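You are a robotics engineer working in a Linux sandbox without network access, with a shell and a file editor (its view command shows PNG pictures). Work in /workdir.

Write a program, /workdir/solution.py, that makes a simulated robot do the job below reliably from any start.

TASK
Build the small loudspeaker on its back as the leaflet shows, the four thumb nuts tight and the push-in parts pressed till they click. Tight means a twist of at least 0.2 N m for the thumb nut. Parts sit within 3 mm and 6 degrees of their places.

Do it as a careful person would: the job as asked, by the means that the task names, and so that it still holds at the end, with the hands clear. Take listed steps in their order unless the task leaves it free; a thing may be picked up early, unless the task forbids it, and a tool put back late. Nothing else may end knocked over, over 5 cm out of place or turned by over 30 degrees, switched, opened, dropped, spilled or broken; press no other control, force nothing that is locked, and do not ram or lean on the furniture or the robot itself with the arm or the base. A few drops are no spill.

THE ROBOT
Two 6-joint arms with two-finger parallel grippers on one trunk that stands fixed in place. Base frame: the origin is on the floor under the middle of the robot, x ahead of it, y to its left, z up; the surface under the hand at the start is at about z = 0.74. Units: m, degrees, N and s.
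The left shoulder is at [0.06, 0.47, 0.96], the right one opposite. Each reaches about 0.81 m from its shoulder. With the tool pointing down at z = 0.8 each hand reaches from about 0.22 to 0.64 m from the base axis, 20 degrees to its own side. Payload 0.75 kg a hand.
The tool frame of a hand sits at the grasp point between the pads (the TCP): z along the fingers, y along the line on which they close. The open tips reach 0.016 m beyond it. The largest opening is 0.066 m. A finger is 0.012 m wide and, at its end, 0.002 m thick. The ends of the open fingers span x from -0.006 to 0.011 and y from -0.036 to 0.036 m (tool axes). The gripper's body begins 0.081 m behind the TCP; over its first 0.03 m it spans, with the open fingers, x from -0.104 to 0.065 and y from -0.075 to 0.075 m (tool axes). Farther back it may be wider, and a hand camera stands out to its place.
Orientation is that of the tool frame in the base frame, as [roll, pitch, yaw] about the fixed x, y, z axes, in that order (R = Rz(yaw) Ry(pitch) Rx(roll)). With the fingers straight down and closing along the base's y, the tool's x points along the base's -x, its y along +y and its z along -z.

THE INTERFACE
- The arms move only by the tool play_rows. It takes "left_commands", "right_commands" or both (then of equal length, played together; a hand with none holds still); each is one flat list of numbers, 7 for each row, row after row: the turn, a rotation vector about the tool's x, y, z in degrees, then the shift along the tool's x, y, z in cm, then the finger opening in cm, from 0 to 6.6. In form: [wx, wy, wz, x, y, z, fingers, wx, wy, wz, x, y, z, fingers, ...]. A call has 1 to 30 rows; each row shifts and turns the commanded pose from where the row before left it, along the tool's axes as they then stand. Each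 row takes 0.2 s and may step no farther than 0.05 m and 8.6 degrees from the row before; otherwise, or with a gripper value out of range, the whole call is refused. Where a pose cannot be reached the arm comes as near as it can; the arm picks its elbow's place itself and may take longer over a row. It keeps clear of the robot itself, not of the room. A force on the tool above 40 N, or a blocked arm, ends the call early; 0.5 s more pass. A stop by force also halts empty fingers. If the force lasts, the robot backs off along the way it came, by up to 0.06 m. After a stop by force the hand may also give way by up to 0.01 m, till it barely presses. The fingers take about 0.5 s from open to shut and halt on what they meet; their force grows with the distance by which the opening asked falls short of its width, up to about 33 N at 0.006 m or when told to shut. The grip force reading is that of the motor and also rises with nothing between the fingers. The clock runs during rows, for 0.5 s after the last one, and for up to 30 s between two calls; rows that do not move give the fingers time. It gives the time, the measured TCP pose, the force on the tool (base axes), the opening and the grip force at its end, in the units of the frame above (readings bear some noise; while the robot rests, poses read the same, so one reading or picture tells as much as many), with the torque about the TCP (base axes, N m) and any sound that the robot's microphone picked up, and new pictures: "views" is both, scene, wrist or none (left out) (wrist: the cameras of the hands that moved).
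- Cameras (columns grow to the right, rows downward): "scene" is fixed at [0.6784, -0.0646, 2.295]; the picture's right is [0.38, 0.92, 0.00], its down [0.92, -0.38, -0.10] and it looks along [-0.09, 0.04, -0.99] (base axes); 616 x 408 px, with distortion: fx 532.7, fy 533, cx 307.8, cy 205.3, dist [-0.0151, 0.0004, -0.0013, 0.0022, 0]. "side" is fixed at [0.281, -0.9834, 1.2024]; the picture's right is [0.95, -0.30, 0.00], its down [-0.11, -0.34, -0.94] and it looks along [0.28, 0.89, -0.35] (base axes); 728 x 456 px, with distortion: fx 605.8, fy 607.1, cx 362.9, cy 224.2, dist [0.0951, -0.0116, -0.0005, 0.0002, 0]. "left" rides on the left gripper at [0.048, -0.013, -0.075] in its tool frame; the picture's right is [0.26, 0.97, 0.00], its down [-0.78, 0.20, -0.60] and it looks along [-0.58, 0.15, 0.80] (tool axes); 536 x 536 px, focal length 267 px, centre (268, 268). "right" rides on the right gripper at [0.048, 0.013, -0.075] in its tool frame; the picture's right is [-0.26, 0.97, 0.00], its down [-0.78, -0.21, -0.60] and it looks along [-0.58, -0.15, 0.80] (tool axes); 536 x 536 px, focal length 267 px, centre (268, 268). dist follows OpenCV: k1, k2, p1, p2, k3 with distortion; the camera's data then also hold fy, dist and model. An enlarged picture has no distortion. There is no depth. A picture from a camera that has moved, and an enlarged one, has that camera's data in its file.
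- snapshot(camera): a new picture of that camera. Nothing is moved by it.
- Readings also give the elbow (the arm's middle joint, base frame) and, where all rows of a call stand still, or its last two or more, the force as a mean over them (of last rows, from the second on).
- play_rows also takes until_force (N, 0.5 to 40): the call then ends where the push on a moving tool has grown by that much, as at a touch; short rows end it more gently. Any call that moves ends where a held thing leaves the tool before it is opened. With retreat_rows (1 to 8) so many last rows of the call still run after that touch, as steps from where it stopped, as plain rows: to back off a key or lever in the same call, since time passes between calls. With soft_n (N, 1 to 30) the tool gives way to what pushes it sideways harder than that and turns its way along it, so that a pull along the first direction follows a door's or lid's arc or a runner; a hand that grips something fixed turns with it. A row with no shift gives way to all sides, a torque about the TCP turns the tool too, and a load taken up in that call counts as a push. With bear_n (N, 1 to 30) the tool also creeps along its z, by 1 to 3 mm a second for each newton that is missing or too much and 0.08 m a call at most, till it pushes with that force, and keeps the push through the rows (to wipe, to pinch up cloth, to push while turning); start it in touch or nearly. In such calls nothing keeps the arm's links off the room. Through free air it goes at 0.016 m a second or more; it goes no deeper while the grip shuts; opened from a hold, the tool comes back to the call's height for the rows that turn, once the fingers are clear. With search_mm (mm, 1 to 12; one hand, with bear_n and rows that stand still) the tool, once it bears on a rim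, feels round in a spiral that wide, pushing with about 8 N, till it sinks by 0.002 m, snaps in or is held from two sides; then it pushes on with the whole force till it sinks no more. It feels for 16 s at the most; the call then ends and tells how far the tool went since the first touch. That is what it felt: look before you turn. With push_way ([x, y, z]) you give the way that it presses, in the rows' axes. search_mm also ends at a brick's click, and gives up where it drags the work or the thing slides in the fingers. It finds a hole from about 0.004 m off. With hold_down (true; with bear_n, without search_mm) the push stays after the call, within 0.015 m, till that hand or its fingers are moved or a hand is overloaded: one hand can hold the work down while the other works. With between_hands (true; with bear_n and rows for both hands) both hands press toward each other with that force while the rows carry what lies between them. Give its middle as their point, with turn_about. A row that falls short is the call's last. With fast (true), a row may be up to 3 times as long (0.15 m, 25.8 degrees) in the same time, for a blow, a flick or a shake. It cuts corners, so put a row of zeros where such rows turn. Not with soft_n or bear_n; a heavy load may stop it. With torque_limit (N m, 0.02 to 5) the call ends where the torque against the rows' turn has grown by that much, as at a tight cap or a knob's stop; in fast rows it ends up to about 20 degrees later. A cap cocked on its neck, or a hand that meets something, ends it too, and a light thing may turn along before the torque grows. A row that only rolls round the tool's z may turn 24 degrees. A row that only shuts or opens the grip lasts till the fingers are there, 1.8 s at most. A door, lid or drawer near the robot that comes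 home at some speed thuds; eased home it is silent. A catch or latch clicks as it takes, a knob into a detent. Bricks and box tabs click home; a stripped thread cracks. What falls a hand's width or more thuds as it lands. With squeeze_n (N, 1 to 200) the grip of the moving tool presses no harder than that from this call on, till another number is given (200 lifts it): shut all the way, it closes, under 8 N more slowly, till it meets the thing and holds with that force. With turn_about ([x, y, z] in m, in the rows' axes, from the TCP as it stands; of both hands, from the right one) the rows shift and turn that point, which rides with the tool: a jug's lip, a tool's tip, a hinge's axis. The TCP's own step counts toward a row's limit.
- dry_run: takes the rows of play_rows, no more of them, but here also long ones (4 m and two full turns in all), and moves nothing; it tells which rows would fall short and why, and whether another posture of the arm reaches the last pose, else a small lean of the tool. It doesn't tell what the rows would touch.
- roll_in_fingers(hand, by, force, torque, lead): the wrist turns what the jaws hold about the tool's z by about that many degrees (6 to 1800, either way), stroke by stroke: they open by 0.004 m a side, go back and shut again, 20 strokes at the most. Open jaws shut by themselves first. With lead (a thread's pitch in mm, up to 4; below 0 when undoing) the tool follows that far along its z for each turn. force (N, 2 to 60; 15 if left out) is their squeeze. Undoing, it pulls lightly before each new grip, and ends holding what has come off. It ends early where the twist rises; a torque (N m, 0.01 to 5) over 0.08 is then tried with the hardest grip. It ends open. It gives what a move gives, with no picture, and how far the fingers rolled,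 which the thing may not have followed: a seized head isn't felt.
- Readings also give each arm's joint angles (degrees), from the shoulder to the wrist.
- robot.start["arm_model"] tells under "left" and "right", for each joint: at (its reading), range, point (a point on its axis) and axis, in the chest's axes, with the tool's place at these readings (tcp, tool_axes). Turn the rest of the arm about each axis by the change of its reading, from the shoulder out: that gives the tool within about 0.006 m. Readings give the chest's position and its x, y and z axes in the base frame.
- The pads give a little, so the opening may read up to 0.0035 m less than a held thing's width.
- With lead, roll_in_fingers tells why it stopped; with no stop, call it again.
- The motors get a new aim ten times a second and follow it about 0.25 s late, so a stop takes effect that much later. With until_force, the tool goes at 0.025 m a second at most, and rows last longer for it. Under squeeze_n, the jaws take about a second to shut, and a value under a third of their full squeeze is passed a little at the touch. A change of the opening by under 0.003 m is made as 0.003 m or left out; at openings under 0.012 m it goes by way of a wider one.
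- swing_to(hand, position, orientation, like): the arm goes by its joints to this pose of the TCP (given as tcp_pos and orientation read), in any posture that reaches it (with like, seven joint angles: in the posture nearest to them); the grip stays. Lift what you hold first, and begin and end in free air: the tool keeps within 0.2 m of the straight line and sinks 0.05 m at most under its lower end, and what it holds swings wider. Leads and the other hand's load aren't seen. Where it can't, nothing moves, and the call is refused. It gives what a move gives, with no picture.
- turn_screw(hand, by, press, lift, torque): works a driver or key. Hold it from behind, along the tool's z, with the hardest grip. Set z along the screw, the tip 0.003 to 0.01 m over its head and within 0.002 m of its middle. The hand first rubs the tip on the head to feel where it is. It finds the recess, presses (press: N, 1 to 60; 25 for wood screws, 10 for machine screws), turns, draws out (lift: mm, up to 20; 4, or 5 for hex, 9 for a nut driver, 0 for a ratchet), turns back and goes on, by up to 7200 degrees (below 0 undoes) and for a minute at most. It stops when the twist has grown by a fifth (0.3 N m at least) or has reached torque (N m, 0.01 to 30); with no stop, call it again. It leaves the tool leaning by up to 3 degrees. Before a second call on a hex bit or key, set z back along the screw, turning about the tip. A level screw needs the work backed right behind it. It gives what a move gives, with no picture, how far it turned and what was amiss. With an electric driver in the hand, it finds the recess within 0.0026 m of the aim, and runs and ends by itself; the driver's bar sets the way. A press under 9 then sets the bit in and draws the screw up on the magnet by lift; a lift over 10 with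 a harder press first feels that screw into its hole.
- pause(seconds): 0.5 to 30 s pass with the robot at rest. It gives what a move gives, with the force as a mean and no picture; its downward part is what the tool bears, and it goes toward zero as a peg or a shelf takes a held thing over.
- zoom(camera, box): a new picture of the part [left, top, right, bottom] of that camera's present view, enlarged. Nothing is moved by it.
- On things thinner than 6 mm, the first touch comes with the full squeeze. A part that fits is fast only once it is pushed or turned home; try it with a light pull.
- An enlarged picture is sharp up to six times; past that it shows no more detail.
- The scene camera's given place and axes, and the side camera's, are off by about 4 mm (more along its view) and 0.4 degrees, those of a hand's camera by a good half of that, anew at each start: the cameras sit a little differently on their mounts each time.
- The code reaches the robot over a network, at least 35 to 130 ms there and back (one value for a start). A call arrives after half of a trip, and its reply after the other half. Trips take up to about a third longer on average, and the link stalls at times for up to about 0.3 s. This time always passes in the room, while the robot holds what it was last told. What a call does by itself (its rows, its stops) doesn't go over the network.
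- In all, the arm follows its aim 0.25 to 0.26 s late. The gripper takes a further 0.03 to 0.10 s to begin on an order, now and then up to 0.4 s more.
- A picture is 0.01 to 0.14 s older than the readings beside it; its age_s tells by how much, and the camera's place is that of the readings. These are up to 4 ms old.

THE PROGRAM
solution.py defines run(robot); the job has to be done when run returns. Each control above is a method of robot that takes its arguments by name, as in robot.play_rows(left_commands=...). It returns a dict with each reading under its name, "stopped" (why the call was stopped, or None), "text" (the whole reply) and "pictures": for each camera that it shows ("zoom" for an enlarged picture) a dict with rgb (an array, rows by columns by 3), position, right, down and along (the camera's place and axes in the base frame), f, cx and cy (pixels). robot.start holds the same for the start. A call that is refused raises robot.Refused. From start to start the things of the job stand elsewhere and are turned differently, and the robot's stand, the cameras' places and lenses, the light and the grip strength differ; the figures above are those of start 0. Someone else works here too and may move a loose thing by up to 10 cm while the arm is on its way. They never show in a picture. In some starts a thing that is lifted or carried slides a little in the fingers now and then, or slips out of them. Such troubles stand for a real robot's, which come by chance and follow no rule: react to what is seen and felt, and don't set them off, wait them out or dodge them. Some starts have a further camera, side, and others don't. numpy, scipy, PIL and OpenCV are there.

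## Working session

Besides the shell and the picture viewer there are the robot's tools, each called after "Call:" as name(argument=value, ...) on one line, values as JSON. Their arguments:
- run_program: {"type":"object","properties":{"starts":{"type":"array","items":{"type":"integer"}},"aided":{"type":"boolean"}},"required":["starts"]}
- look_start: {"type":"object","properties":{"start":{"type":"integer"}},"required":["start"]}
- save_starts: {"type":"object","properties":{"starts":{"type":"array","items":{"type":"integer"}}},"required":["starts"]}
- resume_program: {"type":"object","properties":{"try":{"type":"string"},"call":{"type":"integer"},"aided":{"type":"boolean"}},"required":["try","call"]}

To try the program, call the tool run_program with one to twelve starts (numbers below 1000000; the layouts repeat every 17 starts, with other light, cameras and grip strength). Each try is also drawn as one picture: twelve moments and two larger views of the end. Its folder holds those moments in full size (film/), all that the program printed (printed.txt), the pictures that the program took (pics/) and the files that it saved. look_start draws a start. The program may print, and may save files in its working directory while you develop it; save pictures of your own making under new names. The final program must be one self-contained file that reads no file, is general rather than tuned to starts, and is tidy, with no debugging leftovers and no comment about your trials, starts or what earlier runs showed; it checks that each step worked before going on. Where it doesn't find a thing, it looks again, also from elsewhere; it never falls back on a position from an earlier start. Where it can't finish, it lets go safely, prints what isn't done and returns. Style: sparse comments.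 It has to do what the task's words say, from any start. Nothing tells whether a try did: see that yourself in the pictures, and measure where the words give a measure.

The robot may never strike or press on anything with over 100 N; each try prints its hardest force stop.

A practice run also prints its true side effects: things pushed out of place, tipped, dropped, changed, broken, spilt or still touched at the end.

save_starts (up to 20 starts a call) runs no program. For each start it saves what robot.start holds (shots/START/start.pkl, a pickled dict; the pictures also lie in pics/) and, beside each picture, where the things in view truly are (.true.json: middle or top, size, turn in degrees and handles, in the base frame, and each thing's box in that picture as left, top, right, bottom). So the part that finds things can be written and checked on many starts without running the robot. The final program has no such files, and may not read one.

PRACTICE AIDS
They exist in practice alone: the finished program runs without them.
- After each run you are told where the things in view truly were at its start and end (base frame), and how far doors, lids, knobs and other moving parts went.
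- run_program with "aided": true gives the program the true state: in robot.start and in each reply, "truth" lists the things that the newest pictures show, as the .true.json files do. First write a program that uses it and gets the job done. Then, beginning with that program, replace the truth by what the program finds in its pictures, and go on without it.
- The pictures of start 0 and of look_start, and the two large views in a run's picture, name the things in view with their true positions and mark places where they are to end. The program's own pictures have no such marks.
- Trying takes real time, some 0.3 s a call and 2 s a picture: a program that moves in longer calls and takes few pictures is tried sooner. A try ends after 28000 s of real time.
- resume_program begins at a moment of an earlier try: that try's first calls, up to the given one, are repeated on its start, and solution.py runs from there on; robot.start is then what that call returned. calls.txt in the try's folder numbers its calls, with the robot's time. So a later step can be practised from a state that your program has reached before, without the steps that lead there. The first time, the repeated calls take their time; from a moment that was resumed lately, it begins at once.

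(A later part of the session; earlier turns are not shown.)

```bash
cd /workdir; cat src/d_view.py src/e_kin.py src/f_arm.py
```

```text
# ---------------------------------------------------------------- seeing

class View:
    """A picture with the pose of its camera (x right, y down, z along)."""

    def __init__(self, picture, camera=None):
        self.rgb = picture["rgb"].astype(np.float32)
        self.f, self.centre = float(picture["f"]), np.array([picture["cx"], picture["cy"]]) - 0.5
        self.size = np.array(self.rgb.shape[1::-1])
        self.camera = camera_pose(picture) if camera is None else camera
        self.arm, self.fingers = None, []
        self.key = picture.get('position'), picture.get('age_s'), picture['cx']  #D

    def project(self, X):
        q = (np.asarray(X) - self.camera[:3, 3]) @ self.camera[:3, :3]
        return q[..., :2] / np.maximum(q[..., 2:], 1e-3) * self.f + self.centre, q[..., 2]

    def rays(self, uv):
        return np.c_[(uv - self.centre) / self.f, np.ones(len(uv))] @ self.camera[:3, :3].T

    def on_plane(self, uv, z):
        rays = self.rays(np.reshape(uv, (-1, 2)))
        return self.camera[:3, 3] + rays * (z - self.camera[2, 3]) / np.minimum(rays[:, 2:], -1e-3)

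    def inside(self, uv, margin=3):
        return ((uv > margin) & (uv < self.size - 1 - margin)).all(-1)

    def render(self, uv, bodies):
        """Depth, expected colour and index of the body (-1: none) seen at these pixels."""
        rays = self.rays(uv)
        depth, colour, owner = np.full(len(uv), np.inf), np.tile(np.float64(WOOD), (len(uv), 1)), np.full(len(uv), -1)
        for k, (shape, T) in enumerate(bodies):
            d, c, n = shape.cast(apply(inv(T), self.camera[:3, 3]), rays @ T[:3, :3])
            hit = d < depth
            depth[hit], owner[hit] = d[hit], k
            colour[hit] = c[hit] * (0.6 + 0.4 * np.clip(n[hit] @ T[2, :3], 0, 1))[:, None]
        return depth, colour, owner

    def edges(self, shape, T, others=(), pitch=4.0):
        """The visible edges of a shape: points in its frame, normals in the picture, expected colour steps."""
        eye = apply(inv(T), self.camera[:3, 3])
        P, tangent = shape.outline(eye, lambda p: pitch * norm(p - eye) / self.f)
        uv, z = self.project(apply(T, P))
        along = self.project(apply(T, P + 1e-4 * tangent))[0] - uv
        keep = self.inside(uv) & (z > 0.02) & (np.linalg.norm(along, axis=1) * z / self.f > 2e-5)
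        P, uv, z, normal = P[keep], uv[keep], z[keep], unit(along[keep])[:, ::-1] * (1, -1)
        probes = np.vstack([uv + k * normal for k in (-0.15, 0.15, -1.2, 1.2)])
        depth, colour, owner = (a.reshape(4, len(P), *a.shape[1:])
                                for a in self.render(probes, [(shape, T), *others, *self.fingers]))
        slack = np.maximum(1.5 * MM, 2.5 * z / self.f)
        close, far = colour[1] - colour[0], colour[3] - colour[2]
        strength = np.linalg.norm(far, axis=1) / np.linalg.norm(colour[2] + colour[3], axis=1) * 2
        keep = ((depth[:2].min(0) > z - slack) & (owner[:2] == 0).any(0) & (strength > 0.15)
                & ((owner[2:] <= 0) | (depth[2:] > z - slack)).all(0) & ((close * far).sum(1) > 0.3 * (far * far).sum(1)))
        # Foam in shadow and bright metal may be darker or lighter than anything but black.
        known = (colour[2:].max(2).min(0) < 60) | all(shape is not SHAPES[kind] for kind in ("block", "nut", "tweeter"))
        return P[keep], normal[keep], (unit(far) * known[:, None])[keep]

    def response(self, uv, normal, step, reach, blur):
        """How well the picture matches the expected colour steps, along each normal."""
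        s = np.arange(-reach - 1.0, reach + 1.1, 0.5)
        image = cv2.GaussianBlur(self.rgb, (0, 0), blur)
        profile = 0
        for side in (-1.2, 0, 1.2):
            at = (uv + side * normal[:, ::-1] * (1, -1))[:, None] + s[:, None] * normal[:, None]
            profile = profile + cv2.remap(image, at.astype(np.float32), None, cv2.INTER_LINEAR,
                                          borderMode=cv2.BORDER_REPLICATE) / 3
        change = profile[:, 4:] - profile[:, :-4]
        size = np.linalg.norm(change, axis=2)
        agree = np.where(step.any(1)[:, None], np.einsum("nsc,nc->ns", change, step) / (size + 1e-6), 0.7)
        mean = unit(profile[:, 4:] + profile[:, :-4])
        hue = np.linalg.norm(change - mean * (change * mean).sum(2, keepdims=True), axis=2)
        return s[2:-2], size * np.clip(agree + 0.1, 0, 1) + hue, np.linalg.norm(profile[:, 2:-2], axis=2)

    def candidates(self, uv, normal, step, reach, blur):
        """For each edge point the few best places along its normal, and how distinct they are (0 to 1)."""
        s, score, bright = self.response(uv, normal, step, reach, blur)
        a, b, c = score[:, :-2], score[:, 1:-1], score[:, 2:]
        peak = np.where((b >= a) & (b > c), b / (bright[:, 1:-1] * 0.06 + 6) * max(1, blur), 0)
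        rows, best = np.arange(len(uv))[:, None], np.argsort(-peak, axis=1)[:, :4]
        fine = 0.25 * (a - c) / np.minimum(a - 2 * b + c, -1e-6)
        peak = peak[rows, best]
        return (s[1:-1] + np.clip(fine, -0.25, 0.25))[rows, best], np.clip(peak - 0.45, 0, None) / (peak + 0.3)

    def jacobian(self, X, origin, normal):
        """Change of the edges' places along their normals with a nudge of the body."""
        q = (X - self.camera[:3, 3]) @ self.camera[:3, :3]
        g = (np.c_[normal, -(normal * q[:, :2]).sum(1) / q[:, 2]] * self.f / q[:, 2:]) @ self.camera[:3, :3].T
        return np.c_[g, np.cross(X - origin, g)]

    def coarse(self, shape, T, others, reach):
        """Slides a shape across the picture, by up to reach pixels, to where its edges match best."""
        P, normal, step = self.edges(shape, T, others)
        if len(P) < 8:
            return T, 0.0
        pick = np.linspace(0, len(P) - 1, min(len(P), 150)).astype(int)
        (uv, z), normal, step = self.project(apply(T, P[pick])), normal[pick], step[pick]
        grid = float(np.clip(np.ptp(uv, axis=0).max() / 45, 1, 4))
        image = cv2.GaussianBlur(self.rgb, (0, 0), 0.8 * grid)
        scale = (np.linalg.norm(image, axis=2, keepdims=True) * 0.06 + 6) / grid * 4
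        gx, gy = (cv2.Sobel(image, -1, dx, 1 - dx) / scale for dx in (1, 0))
        s = np.arange(-(reach // grid), reach // grid + 1) * grid
        shifts = np.stack(np.meshgrid(s, s), -1).reshape(-1, 2)
        shifts = shifts[np.linalg.norm(shifts, axis=1) <= reach]
        at = (uv[None] + shifts[:, None]).astype(np.float32)
        known = step.any(1)
        step = np.where(known[:, None], step, (0.8, 0.5, 0.2))
        ax, ay = ((cv2.remap(g, at, None, cv2.INTER_LINEAR) * step).sum(2) for g in (gx, gy))
        across = ax * normal[:, 0] + ay * normal[:, 1]
        across = np.where(known, across, np.abs(across))
        score = (np.clip(across, 0, None) ** 3 / (np.hypot(ax, ay) ** 3 + 0.8 * np.hypot(ax, ay) ** 2 + 0.05)).mean(1)
        k = np.argmax(score * (1 - 0.15 * (shifts ** 2).sum(1) / reach ** 2))
        return shifted(T, self.camera[:3, :2] @ shifts[k] * np.median(z) / self.f), float(score[k])

    def fit(self, shape, prior, cov, others=(), start=None, reach=8):
        """Fits a shape's edges to the picture, given a prior pose and its covariance."""
        T = prior if start is None else start
        firm = np.linalg.inv(cov)
        for reach in [r for r in (16, 8, 4) if r <= reach] + [2.5, 2]:
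            P, normal, step = self.edges(shape, T, others)
            if len(P) < 8:
                return Fit(prior, np.zeros((6, 6)), 0.0, 0)
            seen = self.project(apply(T, P))[0]
            places, distinct = self.candidates(seen, normal, step, int(reach + 1), max(0.7, reach / 8))
            for width in np.geomspace(reach * 0.7, max(reach * 0.25, 0.7), 5):
                X = apply(T, P)
                miss = places - ((self.project(X)[0] - seen) * normal).sum(1)[:, None]
                vote = distinct / (1 + (miss / width) ** 2) ** 2
                rows, k = np.arange(len(P)), vote.argmax(1)
                miss, J = miss[rows, k], self.jacobian(X, T[:3, 3], normal)
                weight = vote[rows, k] / (width ** 2 + len(P) / 150)
                info = (J.T * weight) @ J
                T = nudged(T, np.linalg.solve(info + firm, J.T @ (weight * miss) - firm @ offset(T, prior)))
        good = np.clip(2.5 * distinct, 0, 1) * (np.abs(places - (places[rows, k] - miss)[:, None]) < 1.2)
        return Fit(T, info, float(good.max(1).mean()), len(P))

    def find(self, shape, prior, cov, others=(), least=0.6):
        """Like fit, but searches as widely as the covariance asks."""
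        reach = 3 * np.sqrt(np.linalg.eigvalsh(cov[:3, :3])[-1]) * self.f / norm(prior[:3, 3] - self.camera[:3, 3])
        fit = self.fit(shape, prior, cov, others) if reach < 12 else Fit(prior, None, 0.0, 0)
        if fit.quality < max(least, 0.8):
            twist = min(np.sqrt(cov[5, 5]), 10 * DEG)
            steps = int(twist / DEG / 1.5 + 0.5) if shape.boxes or prior[2, 2] < 0.9 else 0
            starts = [self.coarse(shape, nudged(prior, np.r_[0, 0, 0, 0, 0, a]), others, np.clip(reach, 15, 90))
                      for a in np.linspace(-2 * twist, 2 * twist, 2 * min(steps, 3) + 1) * (steps > 0)]
            for start, _ in sorted(starts, key=lambda s: -s[1])[:2]:
                fit = max(fit, self.fit(shape, prior, cov, others, start), key=lambda f: f.quality)
        log_fit(self, shape, prior, fit, others)  #D
        return fit


class Fit:
    def __init__(self, T, info, quality, count):
        self.pose, self.info, self.quality, self.count = T, info, quality, count


def camera_pose(picture):
    axes = np.array([picture["right"], picture["down"], picture["along"]], float).T
    return pose(picture["position"], Rotation.from_matrix(axes).as_matrix())


# ---------------------------------------------------------------- arm kinematics

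SHOULDER = {"left": np.array([0.06, 0.47, 0.96]), "right": np.array([0.06, -0.47, 0.96])}
UPPER, FORE, WRIST = np.array([0.06, 0.0, 0.3]), 0.3, 0.1997
AXES = (EZ, EY, EY, EX, EY, EX)
HAND_AXES = np.array([[0.0, 0, 1], [0, 1, 0], [-1, 0, 0]])
LIMITS = np.radians([[-150, -60, -60, -100, 15, -166], [150, 68, 70, 100, 120, 166]])


def forward(side, q):
    """Tool pose and its Jacobian for joint angles q (the elbow reads 0 at a right angle)."""
    p, R, points, axes = SHOULDER[side], np.eye(3), [], []
    for angle, axis, link in zip(q, AXES, (0 * EX, UPPER, FORE * EX, 0 * EX, WRIST * EX, 0 * EX)):
        points.append(p)
        axes.append(R @ axis)
        R = R @ turn(axis * angle)
        p = p + R @ link
    return pose(p, R @ HAND_AXES), np.c_[np.cross(axes, p - np.array(points)), axes].T


def inverse(side, T):
    """Joint angles for a tool pose, with the arm stretched toward it if it is too far."""
    w = T[:3, 3] - WRIST * T[:3, 2] - SHOULDER[side]
    upper, far = norm(UPPER), norm(w)
    lift = np.arccos(np.clip((upper ** 2 + far ** 2 - FORE ** 2) / (2 * upper * far), -1, 1))
    bend = np.arccos(np.clip((far ** 2 - upper ** 2 - FORE ** 2) / (2 * upper * FORE), -1, 1))
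    slope = np.arctan2(w[2], norm(w[:2])) + lift
    heading, shoulder = bearing(w), np.arctan2(UPPER[2], UPPER[0]) - slope
    M = (turn(EZ * heading) @ turn(EY * (bend - slope))).T @ T[:3, :3] @ HAND_AXES.T
    return np.array([heading, shoulder, bend - slope - shoulder, np.arctan2(M[1, 0], -M[2, 0]),
                     np.arccos(np.clip(M[0, 0], -1, 1)), np.arctan2(M[0, 1], M[0, 2])])



# ---------------------------------------------------------------- moving the arms

STILL = [0] * 6


class Arm:
    """One arm. Its methods take and give true poses; the errors of its readings are in offsets and mount."""

    # Every descent starts with the joints set off like this, so that their friction always acts the same way.
    PRELOAD = np.radians([0.6, 0, -2.2, 1.2, 2.2, 1.5])
    GIVE = np.radians([0, 0.42, 0.4, 0, 0.8, 0])  # of each joint, per N m

    def __init__(self, robot, side):
        self.robot, self.side, self.shoulder = robot, side, SHOULDER[side]
        self.opening, self.parked, self.clicks = 0.066, False, 0
        self.load = self.hold = self.taken = self.grasp = self.origin = None
        self.hear(robot.start)
        self.command = self.reading
        self.mount = self.stated_mount = inv(self.reading) @ camera_pose(robot.start["pictures"][side])
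        self.offsets, self.lead = np.zeros(6), np.radians([-0.1, -0.3, 0.1, -0.1, -0.3, -0.2])

    def hear(self, reply):
        """Takes in a reply; tells whether the call ended early."""
        turned = Rotation.from_euler("xyz", reply[self.side + "_orientation"], degrees=True)
        self.reading = pose(reply[self.side + "_tcp_pos"], turned.as_matrix())
        self.gap, self.twist = reply[self.side + "_finger_gap"], -reply[self.side + "_ft_torque"][2]
        self.clicks += "click" in reply["text"].lower()
        log_call(self, reply)  #D
        stopped = bool(reply["stopped"]) or "now the measured one" in reply["text"]
        if stopped:
            self.command = self.reading
        if self.load and self.opening == 0 and self.gap < self.grasp.grip.width - 0.009:
            part, self.load = self.load, None
            raise Trouble(f"the {part.kind} slipped out of the fingers")
        return stopped

    @property
    def pose(self):
        return forward(self.side, inverse(self.side, self.reading) + self.offsets)[0]

    @property
    def weight(self):
        return WEIGHT.get(self.load.kind, 0) if self.load else 0

    def joints(self, T):
        return inverse(self.side, T) - self.offsets

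    def sag(self, q):
        return self.GIVE * forward(self.side, q)[1][2] * self.weight

    def radius(self, p):
        return np.linalg.norm((p - self.shoulder)[..., :2], axis=-1)

    def strain(self, T, weight=0):
        """How awkward a tool pose is for this arm; infinite where it is out of range."""
        q = self.joints(T)
        if (q < LIMITS[0]).any() or (q > LIMITS[1]).any() or self.radius(T[:3, 3] - WRIST * T[:3, 2]) < 0.25:
            return np.inf
        q = q / DEG
        stretch = (min(0, q[2] + 35) / 35) ** 2 + weight * (min(0, q[2] + 25) / 60) ** 2
        return stretch + (q[3] / 90) ** 2 + (max(0, abs(q[5]) - 110) / 100) ** 2

    def drawn_in(self, T):
        """The pose itself, or one nearer to the shoulder where it is too far."""
        w = T[:3, 3] - WRIST * T[:3, 2] - self.shoulder
        excess = norm(w[:2]) - np.sqrt((0.596 - 0.002 * self.weight) ** 2 - w[2] ** 2)
        return shifted(T, -level(bearing(w)) * max(excess, 0))

    def play(self, *legs):
        """Moves the commanded pose through legs of (pose, metres a row)."""
        rows = []
        for goal, step in legs:
            spin, shift = turn_of(self.command[:3, :3].T @ goal[:3, :3]), goal[:3, 3] - self.command[:3, 3]
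            n = int(max(norm(shift) / step, norm(spin) / min(8 * DEG, 5 * step))) + 1
            rows += [[*spin / n / DEG, *shift / n * 100 @ self.command[:3, :3] @ turn(spin * k / n)] for k in range(n)]
            self.command = goal
        for first in range(0, len(rows), 30):
            if self.send(rows[first:first + 30]):
                raise Stopped(f"the {self.side} arm was stopped")

    def send(self, rows, **options):
        flat = [float(x) for row in rows for x in (*row, self.opening * 100)]
        return self.hear(self.robot.play_rows(**{self.side + "_commands": flat}, **options))

    def set_fingers(self, opening, squeeze=200):
        self.opening = float(np.clip(opening, 0, 0.066))
        self.send([STILL], squeeze_n=squeeze)

    def aim(self, T):
        q = self.joints(T)
        return forward(self.side, q + self.lead + self.sag(q))[0]

    def swing(self, T):
        q, sign = self.joints(T), -1 if self.side == "left" else 1
        q = q + self.sag(q)
        self.command, self.parked = forward(self.side, q)[0], False
        like = np.insert(q / DEG * (sign, 1, 1, sign, 1, sign) + (0, 0, 90, 0, 0, 0), 2, 0)
        angles = Rotation.from_matrix(self.command[:3, :3]).as_euler("xyz", degrees=True)
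        if self.hear(self.robot.swing_to(hand=self.side, position=self.command[:3, 3].tolist(),
                                         orientation=angles.tolist(), like=like.tolist())):
            raise Stopped(f"the {self.side} arm was stopped")

    def creep(self, T):
        """Like swing, but slowly."""
        way = np.linspace(inverse(self.side, self.command), inverse(self.side, self.aim(T)), 9)
        self.parked = False
        self.play(*((forward(self.side, q)[0], 0.02) for q in way[1:]))

    def rise(self, height):
        """Lifts the tool straight up by at least this much."""
        goal = self.reading[2, 3] + height
        for _ in range(4):
            missing = goal - self.reading[2, 3]
            if missing > 0.002:
                slack = max(0, self.reading[2, 3] - self.command[2, 3] + 0.018 + 0.003 * self.weight)
                top = self.drawn_in(shifted(self.command, EZ * (missing + slack)))
                self.play((top, 0.015 if self.weight else 0.025))

    def descend(self, T, height=0.035, learning=0.8):
        """Comes down to a pose from above, and learns by how much the joints trail."""
        goal = self.aim(T)
        top = forward(self.side, inverse(self.side, self.drawn_in(shifted(goal, EZ * height))) + self.PRELOAD)[0]
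        self.play((top, 0.03), (shifted(goal, EZ * 0.4 * height), 0.012), (goal, 0.006))
        miss, q = offset(self.pose, T), inverse(self.side, self.reading)
        trail = np.clip(inverse(self.side, self.command) - q - self.sag(q), -3 * DEG, 3 * DEG)
        self.lead = self.lead + learning * (trail - self.lead)
        log("descend miss", *mmdeg(miss), "lead", (self.lead / DEG).round(1))  #D
        return miss

    def sink(self, depth, step=0.004):
        self.play((shifted(self.command, -EZ * depth), step))

    def bear(self, force, rows, **options):
        """Pushes straight down, then lets the push off."""
        self.send([STILL] * rows, bear_n=force, push_way=(-self.pose[2, :3]).tolist(), **options)
        self.swing(self.pose)

    def roll(self, angle, step, shift=(0, 0, 0), **options):
        """Turns the last joint to this angle; tells whether the twist ended the turn."""
        by = angle - inverse(self.side, self.command)[5] / DEG
        n = min(int(abs(by) / step) + 1, 28)
        by = np.clip(by, -n * step, n * step)
        first = [0, 0, 0, *np.multiply(shift, 100) @ self.command[:3, :3]]
        self.command = shifted(self.command, shift) @ flat_pose(0, 0, 0, by * DEG)
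        return self.send([first] + [[0, 0, by / n, 0, 0, 0]] * n, **options)

    def look(self):
        picture = self.robot.snapshot(camera=self.side)["pictures"][self.side]
        self.reading = camera_pose(picture) @ inv(self.stated_mount)
        view = View(picture)
        self.place_view(view)
        return view

    def place_view(self, view):
        view.arm, view.camera, view.fingers = self, self.pose @ self.mount, [(fingers_shape(self.gap), self.pose)]


class Calibration:
    """A Kalman filter over both arms' joint offsets and camera mounts, the scene camera and the work."""

    SLOTS = {"left": (slice(0, 6), slice(6, 12)), "right": (slice(12, 18), slice(18, 24))}
    SCENE, WORK = slice(24, 30), slice(30, 36)

    def __init__(self, arms):
        self.arms, self.scene, self.work = arms, np.zeros(6), np.eye(4)
        arm = [np.diag(np.square(np.radians([1.5, 1, 1, 3, 1.5, 3]))), spread(2, 2, 2.5, 0.25, 0.25, 0.25)]
        self.cov = block_diag(*arm, *arm, spread(4, 4, 8, 0.4, 0.4, 0.4), spread(0, 0, 0.3, 0.05, 0.05, 0))

    def loosen(self, shift, twist):
        self.cov[self.WORK, self.WORK] += spread(shift, shift, 0, 0, 0, twist)

    def sensitivity(self, view, point):
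        """How a thing at this point seems to move in a view with each of the errors."""
        H, from_camera = np.zeros((6, len(self.cov))), carry(point - view.camera[:3, 3])
        if view.arm is None:
            H[:, self.SCENE] = -from_camera
        else:
            tool, J = forward(view.arm.side, inverse(view.arm.side, view.arm.pose))
            joints, mount = self.SLOTS[view.arm.side]
            H[:, joints], H[:, mount] = -carry(point - tool[:3, 3]) @ J, -from_camera @ both(tool[:3, :3])
        return H

    def doubt(self, view, point):
        H = self.sensitivity(view, point)
        return H @ self.cov @ H.T

    def learn(self, view, shape, T, H, noise, others, least):
        """Fits a shape that is expected at T and corrects the errors; gives its pose in the corrected view."""
        S = H @ self.cov @ H.T + noise
        fit = view.find(shape, T, S, others, least)
        if fit.quality < least:
            return None
        gain = self.cov @ H.T
        change = gain @ np.linalg.solve(S, offset(fit.pose, T))
        self.cov += np.diag((0.04 * change) ** 2) - gain @ np.linalg.solve(np.eye(6) + fit.info @ S, fit.info) @ gain.T
        self.cov = (self.cov + self.cov.T) / 2
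        seen = inv(view.camera) @ fit.pose
        for arm in self.arms:
            joints, mount = self.SLOTS[arm.side]
            arm.offsets, arm.mount = arm.offsets + change[joints], nudged(arm.mount, change[mount])
        self.scene, self.work = self.scene + change[self.SCENE], nudged(self.work, change[self.WORK])
        if view.arm is None:
            view.camera = nudged(view.camera, change[self.SCENE])
        else:
            view.arm.place_view(view)
            log("offsets", view.arm.side, (view.arm.offsets / DEG).round(1), mmdeg(offset(view.arm.mount, view.arm.stated_mount))[0])  #D
        return view.camera @ seen

    def see_work(self, view, shape, others, least=0.6):
        H = self.sensitivity(view, self.work[:3, 3])
        H[:, self.WORK] = np.eye(6)
        return self.learn(view, shape, self.work, H, spread(0.8, 0.8, 0.8, 0.25, 0.25, 0.25), others, least)

    def see_fingers(self, arm):
        view = arm.look()
        H, view.fingers = self.sensitivity(view, arm.pose[:3, 3]), []
        H[:, self.SLOTS[arm.side][0]] = 0
        noise = spread(0.3, 0.2, 0.3, 0.05, 0.05, 0.05)
        return self.learn(view, fingers_shape(arm.gap, False), arm.pose, H, noise, (), 0.85) is not None
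```

```bash
cd /workdir; cat src/g_plan.py src/h_survey.py
```

```text
# ---------------------------------------------------------------- planning

STAND = (0.19, 0.83)
ROOM = np.array([[0.21, -0.52], [0.68, 0.56]])
CELL = 0.004
TILTS = np.radians([0, -10, 10, -20, 20, -28, 28, -35, 35, -41, 41, -47, 47])
REGRASP = 1.6


class Grasp:
    """An arm, a grip, and the tool's pose in the part's frame before and after the fingers shut."""

    def __init__(self, arm, grip, taking, tool, tilt, cost):
        self.arm, self.grip, self.taking, self.tool, self.tilt, self.cost = arm, grip, taking, tool, tilt, cost


def cheapest(options, surcharge, tries=400, slack=0.0):
    """Of (cost, option) pairs the best, or one within slack of it, with a surcharge that is slow to work out."""
    best = (np.inf, None)
    for cost, option in sorted(options, key=lambda o: o[0])[:tries]:
        if cost + slack >= best[0]:
            break
        best = min(best, (cost + surcharge(option), option), key=lambda o: o[0])
    return best


def outline_of(points):
    return cv2.convexHull(np.float32(points[:, :2]))[:, 0]


def glide(start, goal, share):
    """The cabinet's pose on its way over the table, clear of the robot's stand."""
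    step = offset(goal, start) * share
    T = nudged(start, step * (1, 1, 0, 0, 0, 1))
    return shifted(T, EX * max(0, STAND[0] + 0.02 - apply(T, CLOUDS["cabinet"])[:, 0].min()))


class Bench:
    """What lies where, and how the hands can get at it."""

    def __init__(self, arms):
        self.arms, self.parts, self.reserved = arms, [], None
        self.clutter, self.unseen = np.zeros((0, 2)), None

    def of_kind(self, kind):
        return [p for p in self.parts if p.kind == kind]

    def loose(self, kind=None):
        return [p for p in self.parts if p.seat is None and p.kind != "cabinet" and kind in (None, p.kind)]

    def others(self, view, *skip):
        """The bodies that may hide the first of these parts."""
        box = view.project(apply(skip[0].pose, skip[0].cloud))[0]
        seen = [(p, view.project(apply(p.pose, p.cloud))[0]) for p in self.parts if p not in skip]
        return [(p.shape, p.pose) for p, uv in seen if (uv.min(0) < box.max(0)).all() and (uv.max(0) > box.min(0)).all()]

    def clearance(self, X, skip):
        room = [0.06, np.maximum(X[:, 0] - STAND[0], X[:, 2] - STAND[1]).min()]
        for part in self.parts:
            near = X[np.linalg.norm(X - part.place, axis=1) < np.linalg.norm(part.cloud, axis=1).max() + 0.06]
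            if part not in skip and len(near):
                room.append(part.shape.distance(apply(inv(part.pose), near)))
        return min(room)

    def crowding(self, T, opening, skip):
        X = apply(T, hand_cloud(opening))
        room = min(self.clearance(X, skip), X[:len(BODY), 2].min() - TABLE - 0.006)
        return np.inf if room < 0.002 else (max(0, 0.016 - room) / 0.01) ** 2 + max(0, X[:, 1].max() - 0.61) * 30

    def grasps(self, part, arms):
        """All grasps within the arms' range, with a cost that leaves out how crowded they are."""
        found, up = [], part.pose[:3, 2] if part.upright else EZ
        across = unit(np.cross(EZ, part.pose[:3, 2]))
        for grip in GRIPS[part.kind] if part.upright else GRIPS_LYING.get(part.kind, ()):
            if part.upright:
                headings = range(0, 180, 15) if grip.heading is None else [grip.heading]
                lines = [part.pose[:3, :3] @ level(a * DEG) for a in headings]
            else:
                lines = [np.cross(across, EZ) if grip.heading == AXIAL else across]
            point = apply(part.pose, grip.point)
            for line, sign, tilt in itertools.product(lines, (-1, 1), TILTS[np.abs(TILTS) <= grip.lean]):
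                y, z = sign * line, turn(line * tilt) @ -up
                R = np.c_[np.cross(y, z), y, z]
                T = pose(point - R @ (PAD * (part.kind != "nut", 1, 1)), R)
                T = shifted(T, EZ * max(0, TABLE + 0.002 - apply(T, FINGER_CLOUD)[:, 2].min()))
                for arm, twist in itertools.product(arms, grip.skews):
                    taking = inv(part.pose) @ pose(point, turn(EZ * twist)) @ shifted(T, -point)
                    cost = arm.strain(part.pose @ taking, WEIGHT.get(part.kind, 0)) + abs(tilt) + grip.penalty + 3 * abs(twist)
                    if cost < np.inf:
                        found.append(Grasp(arm, grip, taking, inv(part.pose) @ T, tilt, cost))
        return found

    def grasp_crowding(self, part, grasp):
        return self.crowding(part.pose @ grasp.taking, grasp.grip.opening, [part])

    def varied_grasps(self, part):
        """The best few grasps for each arm and tilt."""
        every, chosen = sorted(self.grasps(part, self.arms), key=lambda g: g.cost), []
        for arm, tilt in itertools.product(self.arms, set(np.abs(TILTS))):
            alike = [g for g in every if g.arm is arm and abs(g.tilt) == tilt][:24]
            for grasp in alike:
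                grasp.cost += self.grasp_crowding(part, grasp)
            chosen += sorted((g for g in alike if g.cost < np.inf), key=lambda g: g.cost)[:4]
        return chosen

    def seat_for(self, part, grasp, work, seat):
        """The cost of seating a part with this grasp, and its pose in the cabinet's frame."""
        def options():
            for yaw in np.arange(0, 360, 15) if part.round else (0, 180) if part.kind == "block" else (0,):
                S = pose(seat, turn(EZ * yaw * DEG))
                T = work @ S @ grasp.tool
                outward = (S @ grasp.tool)[:2, 0] @ seat[:2] / 0.1
                high = shifted(T, EZ * (FIRST_TOUCH[part.kind] * MM - seat[2] + 0.008))
                yield grasp.arm.strain(high) + 0.4 * (1.3 - outward), S

        skip = [part, *self.of_kind("baffle")]
        return cheapest(options(), lambda S: min(2, 0.3 * self.crowding(work @ S @ grasp.tool, grasp.grip.opening, skip)))

    def direct(self, part, work, seat):
        """A grasp with which an arm can both take the part and seat it, or None."""
        if not part.upright:
            return None
        options = [(g.cost, g) for g in self.grasps(part, self.fitters(part.kind, work, seat)) if g.grip.penalty == g.tilt == 0]
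        return cheapest(options, lambda g: self.grasp_crowding(part, g) + self.seat_for(part, g, work, seat)[0])[1]

    def fitters(self, kind, work, seat):
        reach = {arm: arm.radius(apply(work, seat + GRIPS[kind][0].point)) for arm in self.arms}
        return [arm for arm in self.arms if reach[arm] < max(0.578, min(reach.values()) + 1e-6)]

    def free_room(self, skip):
        """Gives a function that tells how far points on the table are from the nearest thing."""
        def cells(p):
            return np.round((p[..., :2] - ROOM[0] + 0.1) / CELL).astype(np.int32)

        free = np.ones(cells(ROOM[1] + 0.1)[::-1], np.uint8)
        for part in self.parts:
            if part is not skip:
                corners = cells(outline_of(apply(part.pose, part.cloud)))
                cv2.fillConvexPoly(free, corners, 0)
                cv2.polylines(free, [corners], True, 0, 9 if part.kind == "cabinet" else 1)
        at = cells(self.clutter)
        at = at[((at >= 0) & (at < free.shape[::-1])).all(1)]
        free[at[:, 1], at[:, 0]] = 0
        if self.unseen is not None and skip.kind != "baffle":
            cv2.fillConvexPoly(free, cells(self.unseen), 0)
        if self.reserved is not None:
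            cv2.fillConvexPoly(free, cells(self.reserved), 0)
            cv2.polylines(free, [cells(self.reserved)], True, 0, 9)
        distance = cv2.distanceTransform(free, cv2.DIST_L2, 5) * CELL

        def room(p):
            at = np.clip(cells(p), 0, np.array(free.shape[::-1]) - 1)
            inside = ((p[..., :2] > ROOM[0]) & (p[..., :2] < ROOM[1])).all(-1)
            return distance[at[..., 1], at[..., 0]] * inside

        return room

    def work_left(self, p, axis, fitters):
        """How much more handling a part needs that rests at p with its axis pointing this way."""
        def fetch(r):
            near = (np.clip(r - 0.51, 0, None) / 0.07) ** 2 + (np.clip(0.33 - r, 0, None) / 0.05) ** 2
            return np.where(r < 0.565, near, REGRASP * (1 + (r > 0.67)) + 6 * (r - 0.5))

        if axis[2] > 0.9:
            return np.min([fetch(arm.radius(p)) for arm in fitters], axis=0)
        return REGRASP + np.min([fetch(arm.radius(p + 0.17 * axis)) + 0.5 * REGRASP * (arm not in fitters)
                                 + (unit((arm.shoulder - p)[..., :2]) @ axis[:2]) ** 2 for arm in self.arms], axis=0)

    def relay(self, part, fitters):
        """A grasp and a resting pose on the table from which the part is easier to fit; None if there is none."""
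        grasps, room = self.varied_grasps(part), self.free_room(part)
        spots = np.array([(x, y, 0) for x in np.arange(0.23, 0.66, 0.015) for y in np.arange(-0.5, 0.55, 0.015)])
        stood = pose(EZ * TABLE, turn_onto(part.pose[:3, 2], EZ) @ part.pose[:3, :3])
        options, now = [], self.work_left(part.place, part.pose[:3, 2], fitters)
        for rest, yaw in itertools.product([stood] + [shifted(part.pose, -part.place * (1, 1, 0))] * (not part.upright),
                                           np.radians(np.arange(0, 360, 20))):
            rest = flat_pose(0, 0, 0, yaw) @ rest
            rim = outline_of(apply(rest, part.cloud))
            rim = np.vstack([rim * k + np.roll(rim, 1, axis=0) * (1 - k) for k in np.arange(0, 1, 0.1 if len(rim) < 12 else 1)])
            gap = room(spots[:, None, :2] + np.vstack([rim, rim / 2])).min(1)
            left = self.work_left(spots, rest[:3, 2], fitters)
            tried = sum(np.linalg.norm((spots - p)[:, :2], axis=1) < 0.04 for p in part.visited)
            cost = (np.where(gap > 0.012, (np.clip(0.045 - gap, 0, None) / 0.03) ** 2, np.inf) + left
                    + 5 * (left > max(now - 1, 0.8)) + tried + np.linalg.norm((spots - part.place)[:, :2], axis=1))
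            for grasp in grasps:
                T = rest @ grasp.tool
                wrist = spots + T[:3, 3] - WRIST * T[:3, 2] - grasp.arm.shoulder
                far = np.linalg.norm(wrist, axis=1)
                total = cost + np.where((far < 0.594) & (far > 0.3), (np.clip(far - 0.56, 0, None) / 0.05) ** 2, np.inf)
                if T[2, 2] < -0.55:
                    for k in np.argsort(total)[:24:3]:
                        options.append((total[k] + grasp.cost, (grasp, shifted(rest, spots[k]))))

        def next_grasp(rest):
            moved = Part(part.kind, rest)
            if moved.upright:
                last = self.work_left(moved.place, EZ, fitters) < REGRASP
                useful = [g for g in self.grasps(moved, fitters if last else self.arms) if g.grip.penalty == last * g.tilt == 0]
            else:
                useful = [g for g in self.grasps(moved, self.arms) if g.tool[2, 2] < -0.55]
            crowding = cheapest([(g.cost, g) for g in useful],
                                lambda g: self.crowding(rest @ g.taking, g.grip.opening, [part]), 12)[0]
            return min(3, 0.3 * crowding)

        def surcharge(option):
            grasp, rest = option
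            cost = grasp.arm.strain(rest @ grasp.tool, WEIGHT.get(part.kind, 0))
            if cost < np.inf:
                cost += self.crowding(rest @ grasp.tool, grasp.grip.opening, [part])
            if cost < np.inf:
                key = rest.round(3).tobytes()
                onward[key] = onward[key] if key in onward else next_grasp(rest)
                cost += onward[key]
            return cost

        onward = {}
        return cheapest(options, surcharge, 1500, 0.35)[1]

    def site(self, cabinet):
        """Where the cabinet should stand so that the hands reach all its seats from straight above."""
        def reach_cost(arm, p):
            r = arm.radius(p)
            return np.inf if r > 0.572 else (max(0, r - 0.53) / 0.05) ** 2

        owners = {kind: [min(self.arms, key=lambda arm: arm.radius(p.place)) for p in self.loose(kind)] for kind in GRIPS}

        def fitting_cost(T):
            total = 0
            for kind, seat in SEATS:
                handover = 5 * REGRASP if kind == "baffle" else REGRASP
                point = apply(T, np.array(seat) * MM + GRIPS[kind][0].point)
                total += min(reach_cost(arm, point) + handover * np.mean([o is not arm for o in owners[kind]] or [0])
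                             for arm in self.arms)
            return total

        options = [(fitting_cost(cabinet.pose) - REGRASP, cabinet.pose)]
        for yaw, y in itertools.product(np.radians([90, 270]), np.arange(-0.2, 0.2, 0.01)):
            T = flat_pose(0, y, TABLE, yaw)
            T = shifted(T, EX * (STAND[0] + 0.025 - apply(T, cabinet.cloud)[:, 0].min()))
            options.append((fitting_cost(T) + 1.5 * abs(offset(T, cabinet.pose)[5]), T))

        def surcharge(T):
            return sum(10 if p.kind == "baffle" else 0.7 * REGRASP for p in self.in_the_way(self.swept(cabinet, T)))

        return cheapest(options, surcharge)[1]

    def swept(self, cabinet, goal):
        return outline_of(np.vstack([apply(glide(cabinet.pose, goal, k), cabinet.cloud) for k in np.linspace(0, 1, 7)]))

    def in_the_way(self, area):
        def near(part):
            rim = outline_of(apply(part.pose, part.cloud))
            return max(cv2.pointPolygonTest(area, p.tolist(), True) for p in rim) > -0.012

        return [part for part in self.loose() if near(part)]

    def haul(self, cabinet, goal):
        """The grasp on a wall that takes the cabinet farthest toward its site, and the poses on that way."""
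        way = [glide(cabinet.pose, goal, k) for k in np.linspace(0, 1, 11)]
        options = []
        for grasp in self.grasps(cabinet, self.arms):
            strains = list(itertools.takewhile(np.isfinite, (grasp.arm.strain(T @ grasp.tool) for T in way)))
            if len(strains) > 1:
                options.append((grasp.cost + 1.5 * max(strains) + 0.6 * (len(way) - len(strains)), (grasp, way[:len(strains)])))
        return cheapest(options, lambda o: max(self.crowding(T @ o[0].tool, 0.03, [cabinet]) for T in o[1][::2]))[1]


# ---------------------------------------------------------------- finding the parts

AREA = np.array([[0.17, -0.76], [0.95, 0.72]])
# Largest first: how many there are of each part, and by which angles it may lie tipped.
STOCK = {"baffle": (1, [0]), "woofer": (1, [0]), "board": (1, [0]), "vent": (2, [85, 0]), "tweeter": (1, [0]),
         "block": (2, [0]), "nut": (4, [0]), "knob": (1, [0])}
LEAST_WORTH = {"block": 1.12, "vent": 1.1, "nut": 0.85}
GLARES = (0, (90, 110, 70), (100, 145, 190))


def flattened(tiles, eye, area):
    """Views from one place, joined into one that looks straight down, 1 mm to a pixel."""
    size = np.round((area[1] - area[0])[::-1] / MM).astype(int)
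    centre = (area[1] - eye[:2])[::-1] / MM
    view = View({"rgb": np.zeros((*size[::-1], 3)), "f": (eye[2] - TABLE) / MM, "cx": centre[0], "cy": centre[1]},
                pose(eye, np.array([-EY, -EX, -EZ]).T))
    ground = view.on_plane(np.indices(size).T.reshape(-1, 2), TABLE)
    total, weight = np.zeros_like(view.rgb), np.full(view.rgb.shape[:2], 1e-6, np.float32)
    for tile in tiles:
        at = np.float32(tile.project(ground)[0]).reshape(*weight.shape, 2)
        share = np.clip(np.minimum(at, tile.size - 1 - at).min(2), 0, 12)
        total += cv2.remap(tile.rgb, at, None, cv2.INTER_LINEAR) * share[..., None]
        weight += share
    view.rgb = total / weight[..., None]
    return view


def overhead_view(robot, correction):
    """The whole table, from enlarged pictures of the scene camera."""
    whole = View(robot.start["pictures"]["scene"])
    eye = whole.camera[:3, 3] + correction[:3]
    ground = np.array([(x, y, TABLE) for x in np.linspace(*AREA[:, 0], 60) for y in np.linspace(*AREA[:, 1], 110)])
    uv = whole.project(ground)[0]
    low, high = np.maximum(uv.min(0) - 4, 0).astype(int), np.minimum(uv.max(0) + 4, whole.size).astype(int)
    magnify = norm(eye - ground.mean(0)) / whole.f / (1.15 * MM)
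    cuts = [np.linspace(a, b, int(np.ceil((b - a) * magnify / n)) + 1) for a, b, n in zip(low, high, whole.size)]
    tiles = []
    for (left, right), (top, bottom) in itertools.product(*(zip(c, c[1:]) for c in cuts)):
        if ((uv > (left, top)) & (uv < (right, bottom))).all(1).mean() > 0.002:
            box = np.clip([left - 4, top - 4, right + 4, bottom + 4], 0, np.tile(whole.size, 2)).astype(int)
            picture = robot.zoom(camera="scene", box=box.tolist())["pictures"]["zoom"]
            tiles.append(View(picture, nudged(camera_pose(picture), correction)))
    return flattened(tiles, eye, AREA)


def resting(kind, tilt, height=0.0):
    """The pose of a part that rests with its middle above the origin, tipped by this angle."""
    T = pose(R=turn(EY * tilt * DEG))
    X = apply(T, CLOUDS[kind])
    return shifted(T, np.r_[-(X.min(0) + X.max(0))[:2] / 2, TABLE + height - X[:, 2].min()])


def tones(ratio):
    """Lightness and two hues of colours that are given as multiples of the table's."""
    mix = np.float32([[0.33, 0.33, 0.33], [2.2, -2.2, 0], [0.7, 0.7, -1.4]])
    return np.log(np.clip(ratio, 0.12, None), dtype=np.float32) @ mix.T


class Survey:
    """Finds parts in a flattened view by matching their likenesses, then their edges."""

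    def __init__(self, view):
        self.view = view
        small = np.log(view.rgb[::4, ::4] + 4)
        middle = small[small.shape[0] // 4:, small.shape[1] // 8:-small.shape[1] // 8]
        middle = middle[middle[..., 0] > middle[..., 2] + 0.25]
        wood = np.median(middle - middle.mean(1, keepdims=True), axis=0)
        woody = np.linalg.norm(small - small.mean(2, keepdims=True) - wood, axis=2) < 0.16
        woody = np.float32(woody & (small.mean(2) > np.median(middle.mean(1)) - 0.5))[..., None]
        ground = sum(w * cv2.GaussianBlur(np.dstack([small * woody, woody]), (0, 0), s) for s, w in ((7, 1), (35, 0.02)))
        ground = cv2.resize(np.exp(ground[..., :3] / (ground[..., 3:] + 1e-9)), tuple(view.size))
        self.tones = tones((view.rgb + 4) / ground)
        self.woody = cv2.resize(woody, tuple(view.size))
        self.maps = {cell: cv2.blur(self.tones, (cell, cell))[::cell, ::cell] for cell in (1, 2, 4)}
        self.explained = np.zeros(view.rgb.shape[:2], np.uint8)

    def pixels(self, kind, T):
        return outline_of(self.view.project(apply(T, CLOUDS[kind]))[0])

    def match(self, kind, T, reach, count=1):
        """Slides a part's likeness by up to reach (rows, columns); gives the best (score, pose) pairs."""
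        uv = self.pixels(kind, T)
        cell = 4 if np.ptp(uv, axis=0).max() > 200 else 2 if kind not in ("nut", "knob") else 1
        low, high = ((uv.min(0) - 6) // cell).astype(int), ((uv.max(0) + 6) // cell).astype(int) + 2
        grid = np.indices(high - low).T
        colour = self.view.render((grid + low).reshape(-1, 2) * cell, [(SHAPES[kind], T)])[1]
        margin = np.array(reach[::-1]) // cell
        frame = np.float32([[1, 0, margin[0] - low[0]], [0, 1, margin[1] - low[1]]])
        patch = cv2.warpAffine(self.maps[cell], frame, tuple(high - low + 2 * margin), flags=cv2.INTER_NEAREST)
        power = cv2.matchTemplate(patch ** 2, np.ones((*grid.shape[:2], 3), np.float32), cv2.TM_CCORR)
        brass, score = np.linalg.norm(colour - BRASS, axis=1, keepdims=True) < 20, 0
        for glare in GLARES if kind == "nut" else (0,):
            likeness = cv2.GaussianBlur(tones((colour + brass * glare) / WOOD).reshape(*grid.shape[:2], 3), (0, 0), 0.6)
            own = (likeness ** 2).sum()
            cross = cv2.matchTemplate(patch, likeness, cv2.TM_CCORR)
            score = np.maximum(score, cross / np.sqrt((power + 0.1 * own) * own / 1.1))
        nearness = (self.view.camera[2, 3] - apply(T, CLOUDS[kind].mean(0))[2]) / self.view.f
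        found = []
        for _ in range(count):
            _, best, _, at = cv2.minMaxLoc(score)
            du, dv = (at - margin) * cell * nearness
            found.append((best, shifted(T, (-dv, -du, 0))))
            cv2.circle(score, at, int(max(high - low) * 0.5), 0, -1)
        return found

    def plausible(self, kind, T):
        """Whether a part would lie here on bare table, clear of what has been found already."""
        body, ring = np.zeros((2, *self.explained.shape), np.uint8)
        corners = np.int32(self.pixels(kind, T))
        cv2.polylines(ring, [corners], True, 1, 50)
        cv2.fillConvexPoly(body, corners, 1)
        ring = (ring > body) & (self.explained == 0)
        return body.any() and ring.any() and self.explained[body > 0].mean() < 0.45 and self.woody[ring].mean() > 0.45

    def candidates(self, kind, rest, count):
        span = 0 if abs(rest[2, 2]) > 0.99 and not SHAPES[kind].boxes else 180 if kind == "block" else 360
        step = 10 if kind in ("cabinet", "baffle") else 20
        (width, height), found, tried, places = self.view.size, [], [], []
        strips = self.view.on_plane([(width * k / 6, height / 2) for k in (1, 3, 5)], TABLE)
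        for (x, y, _), yaw in itertools.product(strips, range(0, span + (not span), step)):
            T = flat_pose(x, y, 0, yaw * DEG) @ rest
            found += self.match(kind, T, (height // 2 - 24, width // 6 + 12), 2 * count + (2 if span else 8))
        for score, T in sorted(found, key=lambda f: -f[0]):
            place = T @ inv(rest)
            if score > 0.3 and len(places) < 2 * count + 2 and all(norm(place[:3, 3] - p) > 0.025 for p in tried):
                tried.append(place[:3, 3])
                if self.plausible(kind, T):
                    places.append(place)
        return [self.refine(kind, place, rest, span) for place in places]

    def refine(self, kind, place, rest, span):
        """The best pose near a place, with its worth; a part's two ends are told apart here."""
        results = []
        for flip in (0, 180) if span == 360 else (0,):
            score, T = max((self.match(kind, place @ flat_pose(0, 0, 0, (flip + a) * DEG) @ rest, (16, 16))[0]
                            for a in ((-10, -5, 0, 5, 10) if span else (0,))), key=lambda f: f[0])
            cov = spread(4, 4, 4, 3, 3, 3) if kind == "baffle" else spread(3, 3, 0.3, 0.2, 0.2, 4)
            fit = self.view.fit(SHAPES[kind], T, cov, reach=8 if SHAPES[kind].boxes else 4)
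            results.append((score + 0.5 * fit.quality, fit.pose))
        log("cand", kind, results[0][1][:2, 3], [np.round(r[0], 2) for r in results])  #D
        return max(results, key=lambda r: r[0])

    def explain(self, part):
        cv2.fillConvexPoly(self.explained, np.int32(self.pixels(part.kind, part.pose)), 1)

    def find(self, kind, count, tilts, height=0.0):
        found = [pair for tilt in tilts for pair in self.candidates(kind, resting(kind, tilt, height), count)]
        parts = []
        for worth, T in sorted(found, key=lambda f: -f[0]):
            if worth > LEAST_WORTH.get(kind, 1.0) and len(parts) < count and self.plausible(kind, T):
                parts.append(Part(kind, T))
                self.explain(parts[-1])
                log("found", kind, T[:3, 3], T[:3, 2], round(worth, 2))  #D
        return parts

    def clutter(self):
        """Points on the table that show edges of other things."""
        smooth = cv2.GaussianBlur(self.tones[..., 0], (0, 0), 1.5)
        known = cv2.dilate(self.explained, cv2.getStructuringElement(cv2.MORPH_ELLIPSE, (41, 41)))
        _, labels, stats, _ = cv2.connectedComponentsWithStats(np.uint8((np.hypot(*np.gradient(smooth)) > 0.025) > known))
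        edges = (labels > 0) & (stats[labels, cv2.CC_STAT_AREA] > 120)
        return self.view.on_plane(np.argwhere(edges[::2, ::2])[:, ::-1] * 2, TABLE)[:, :2]
```

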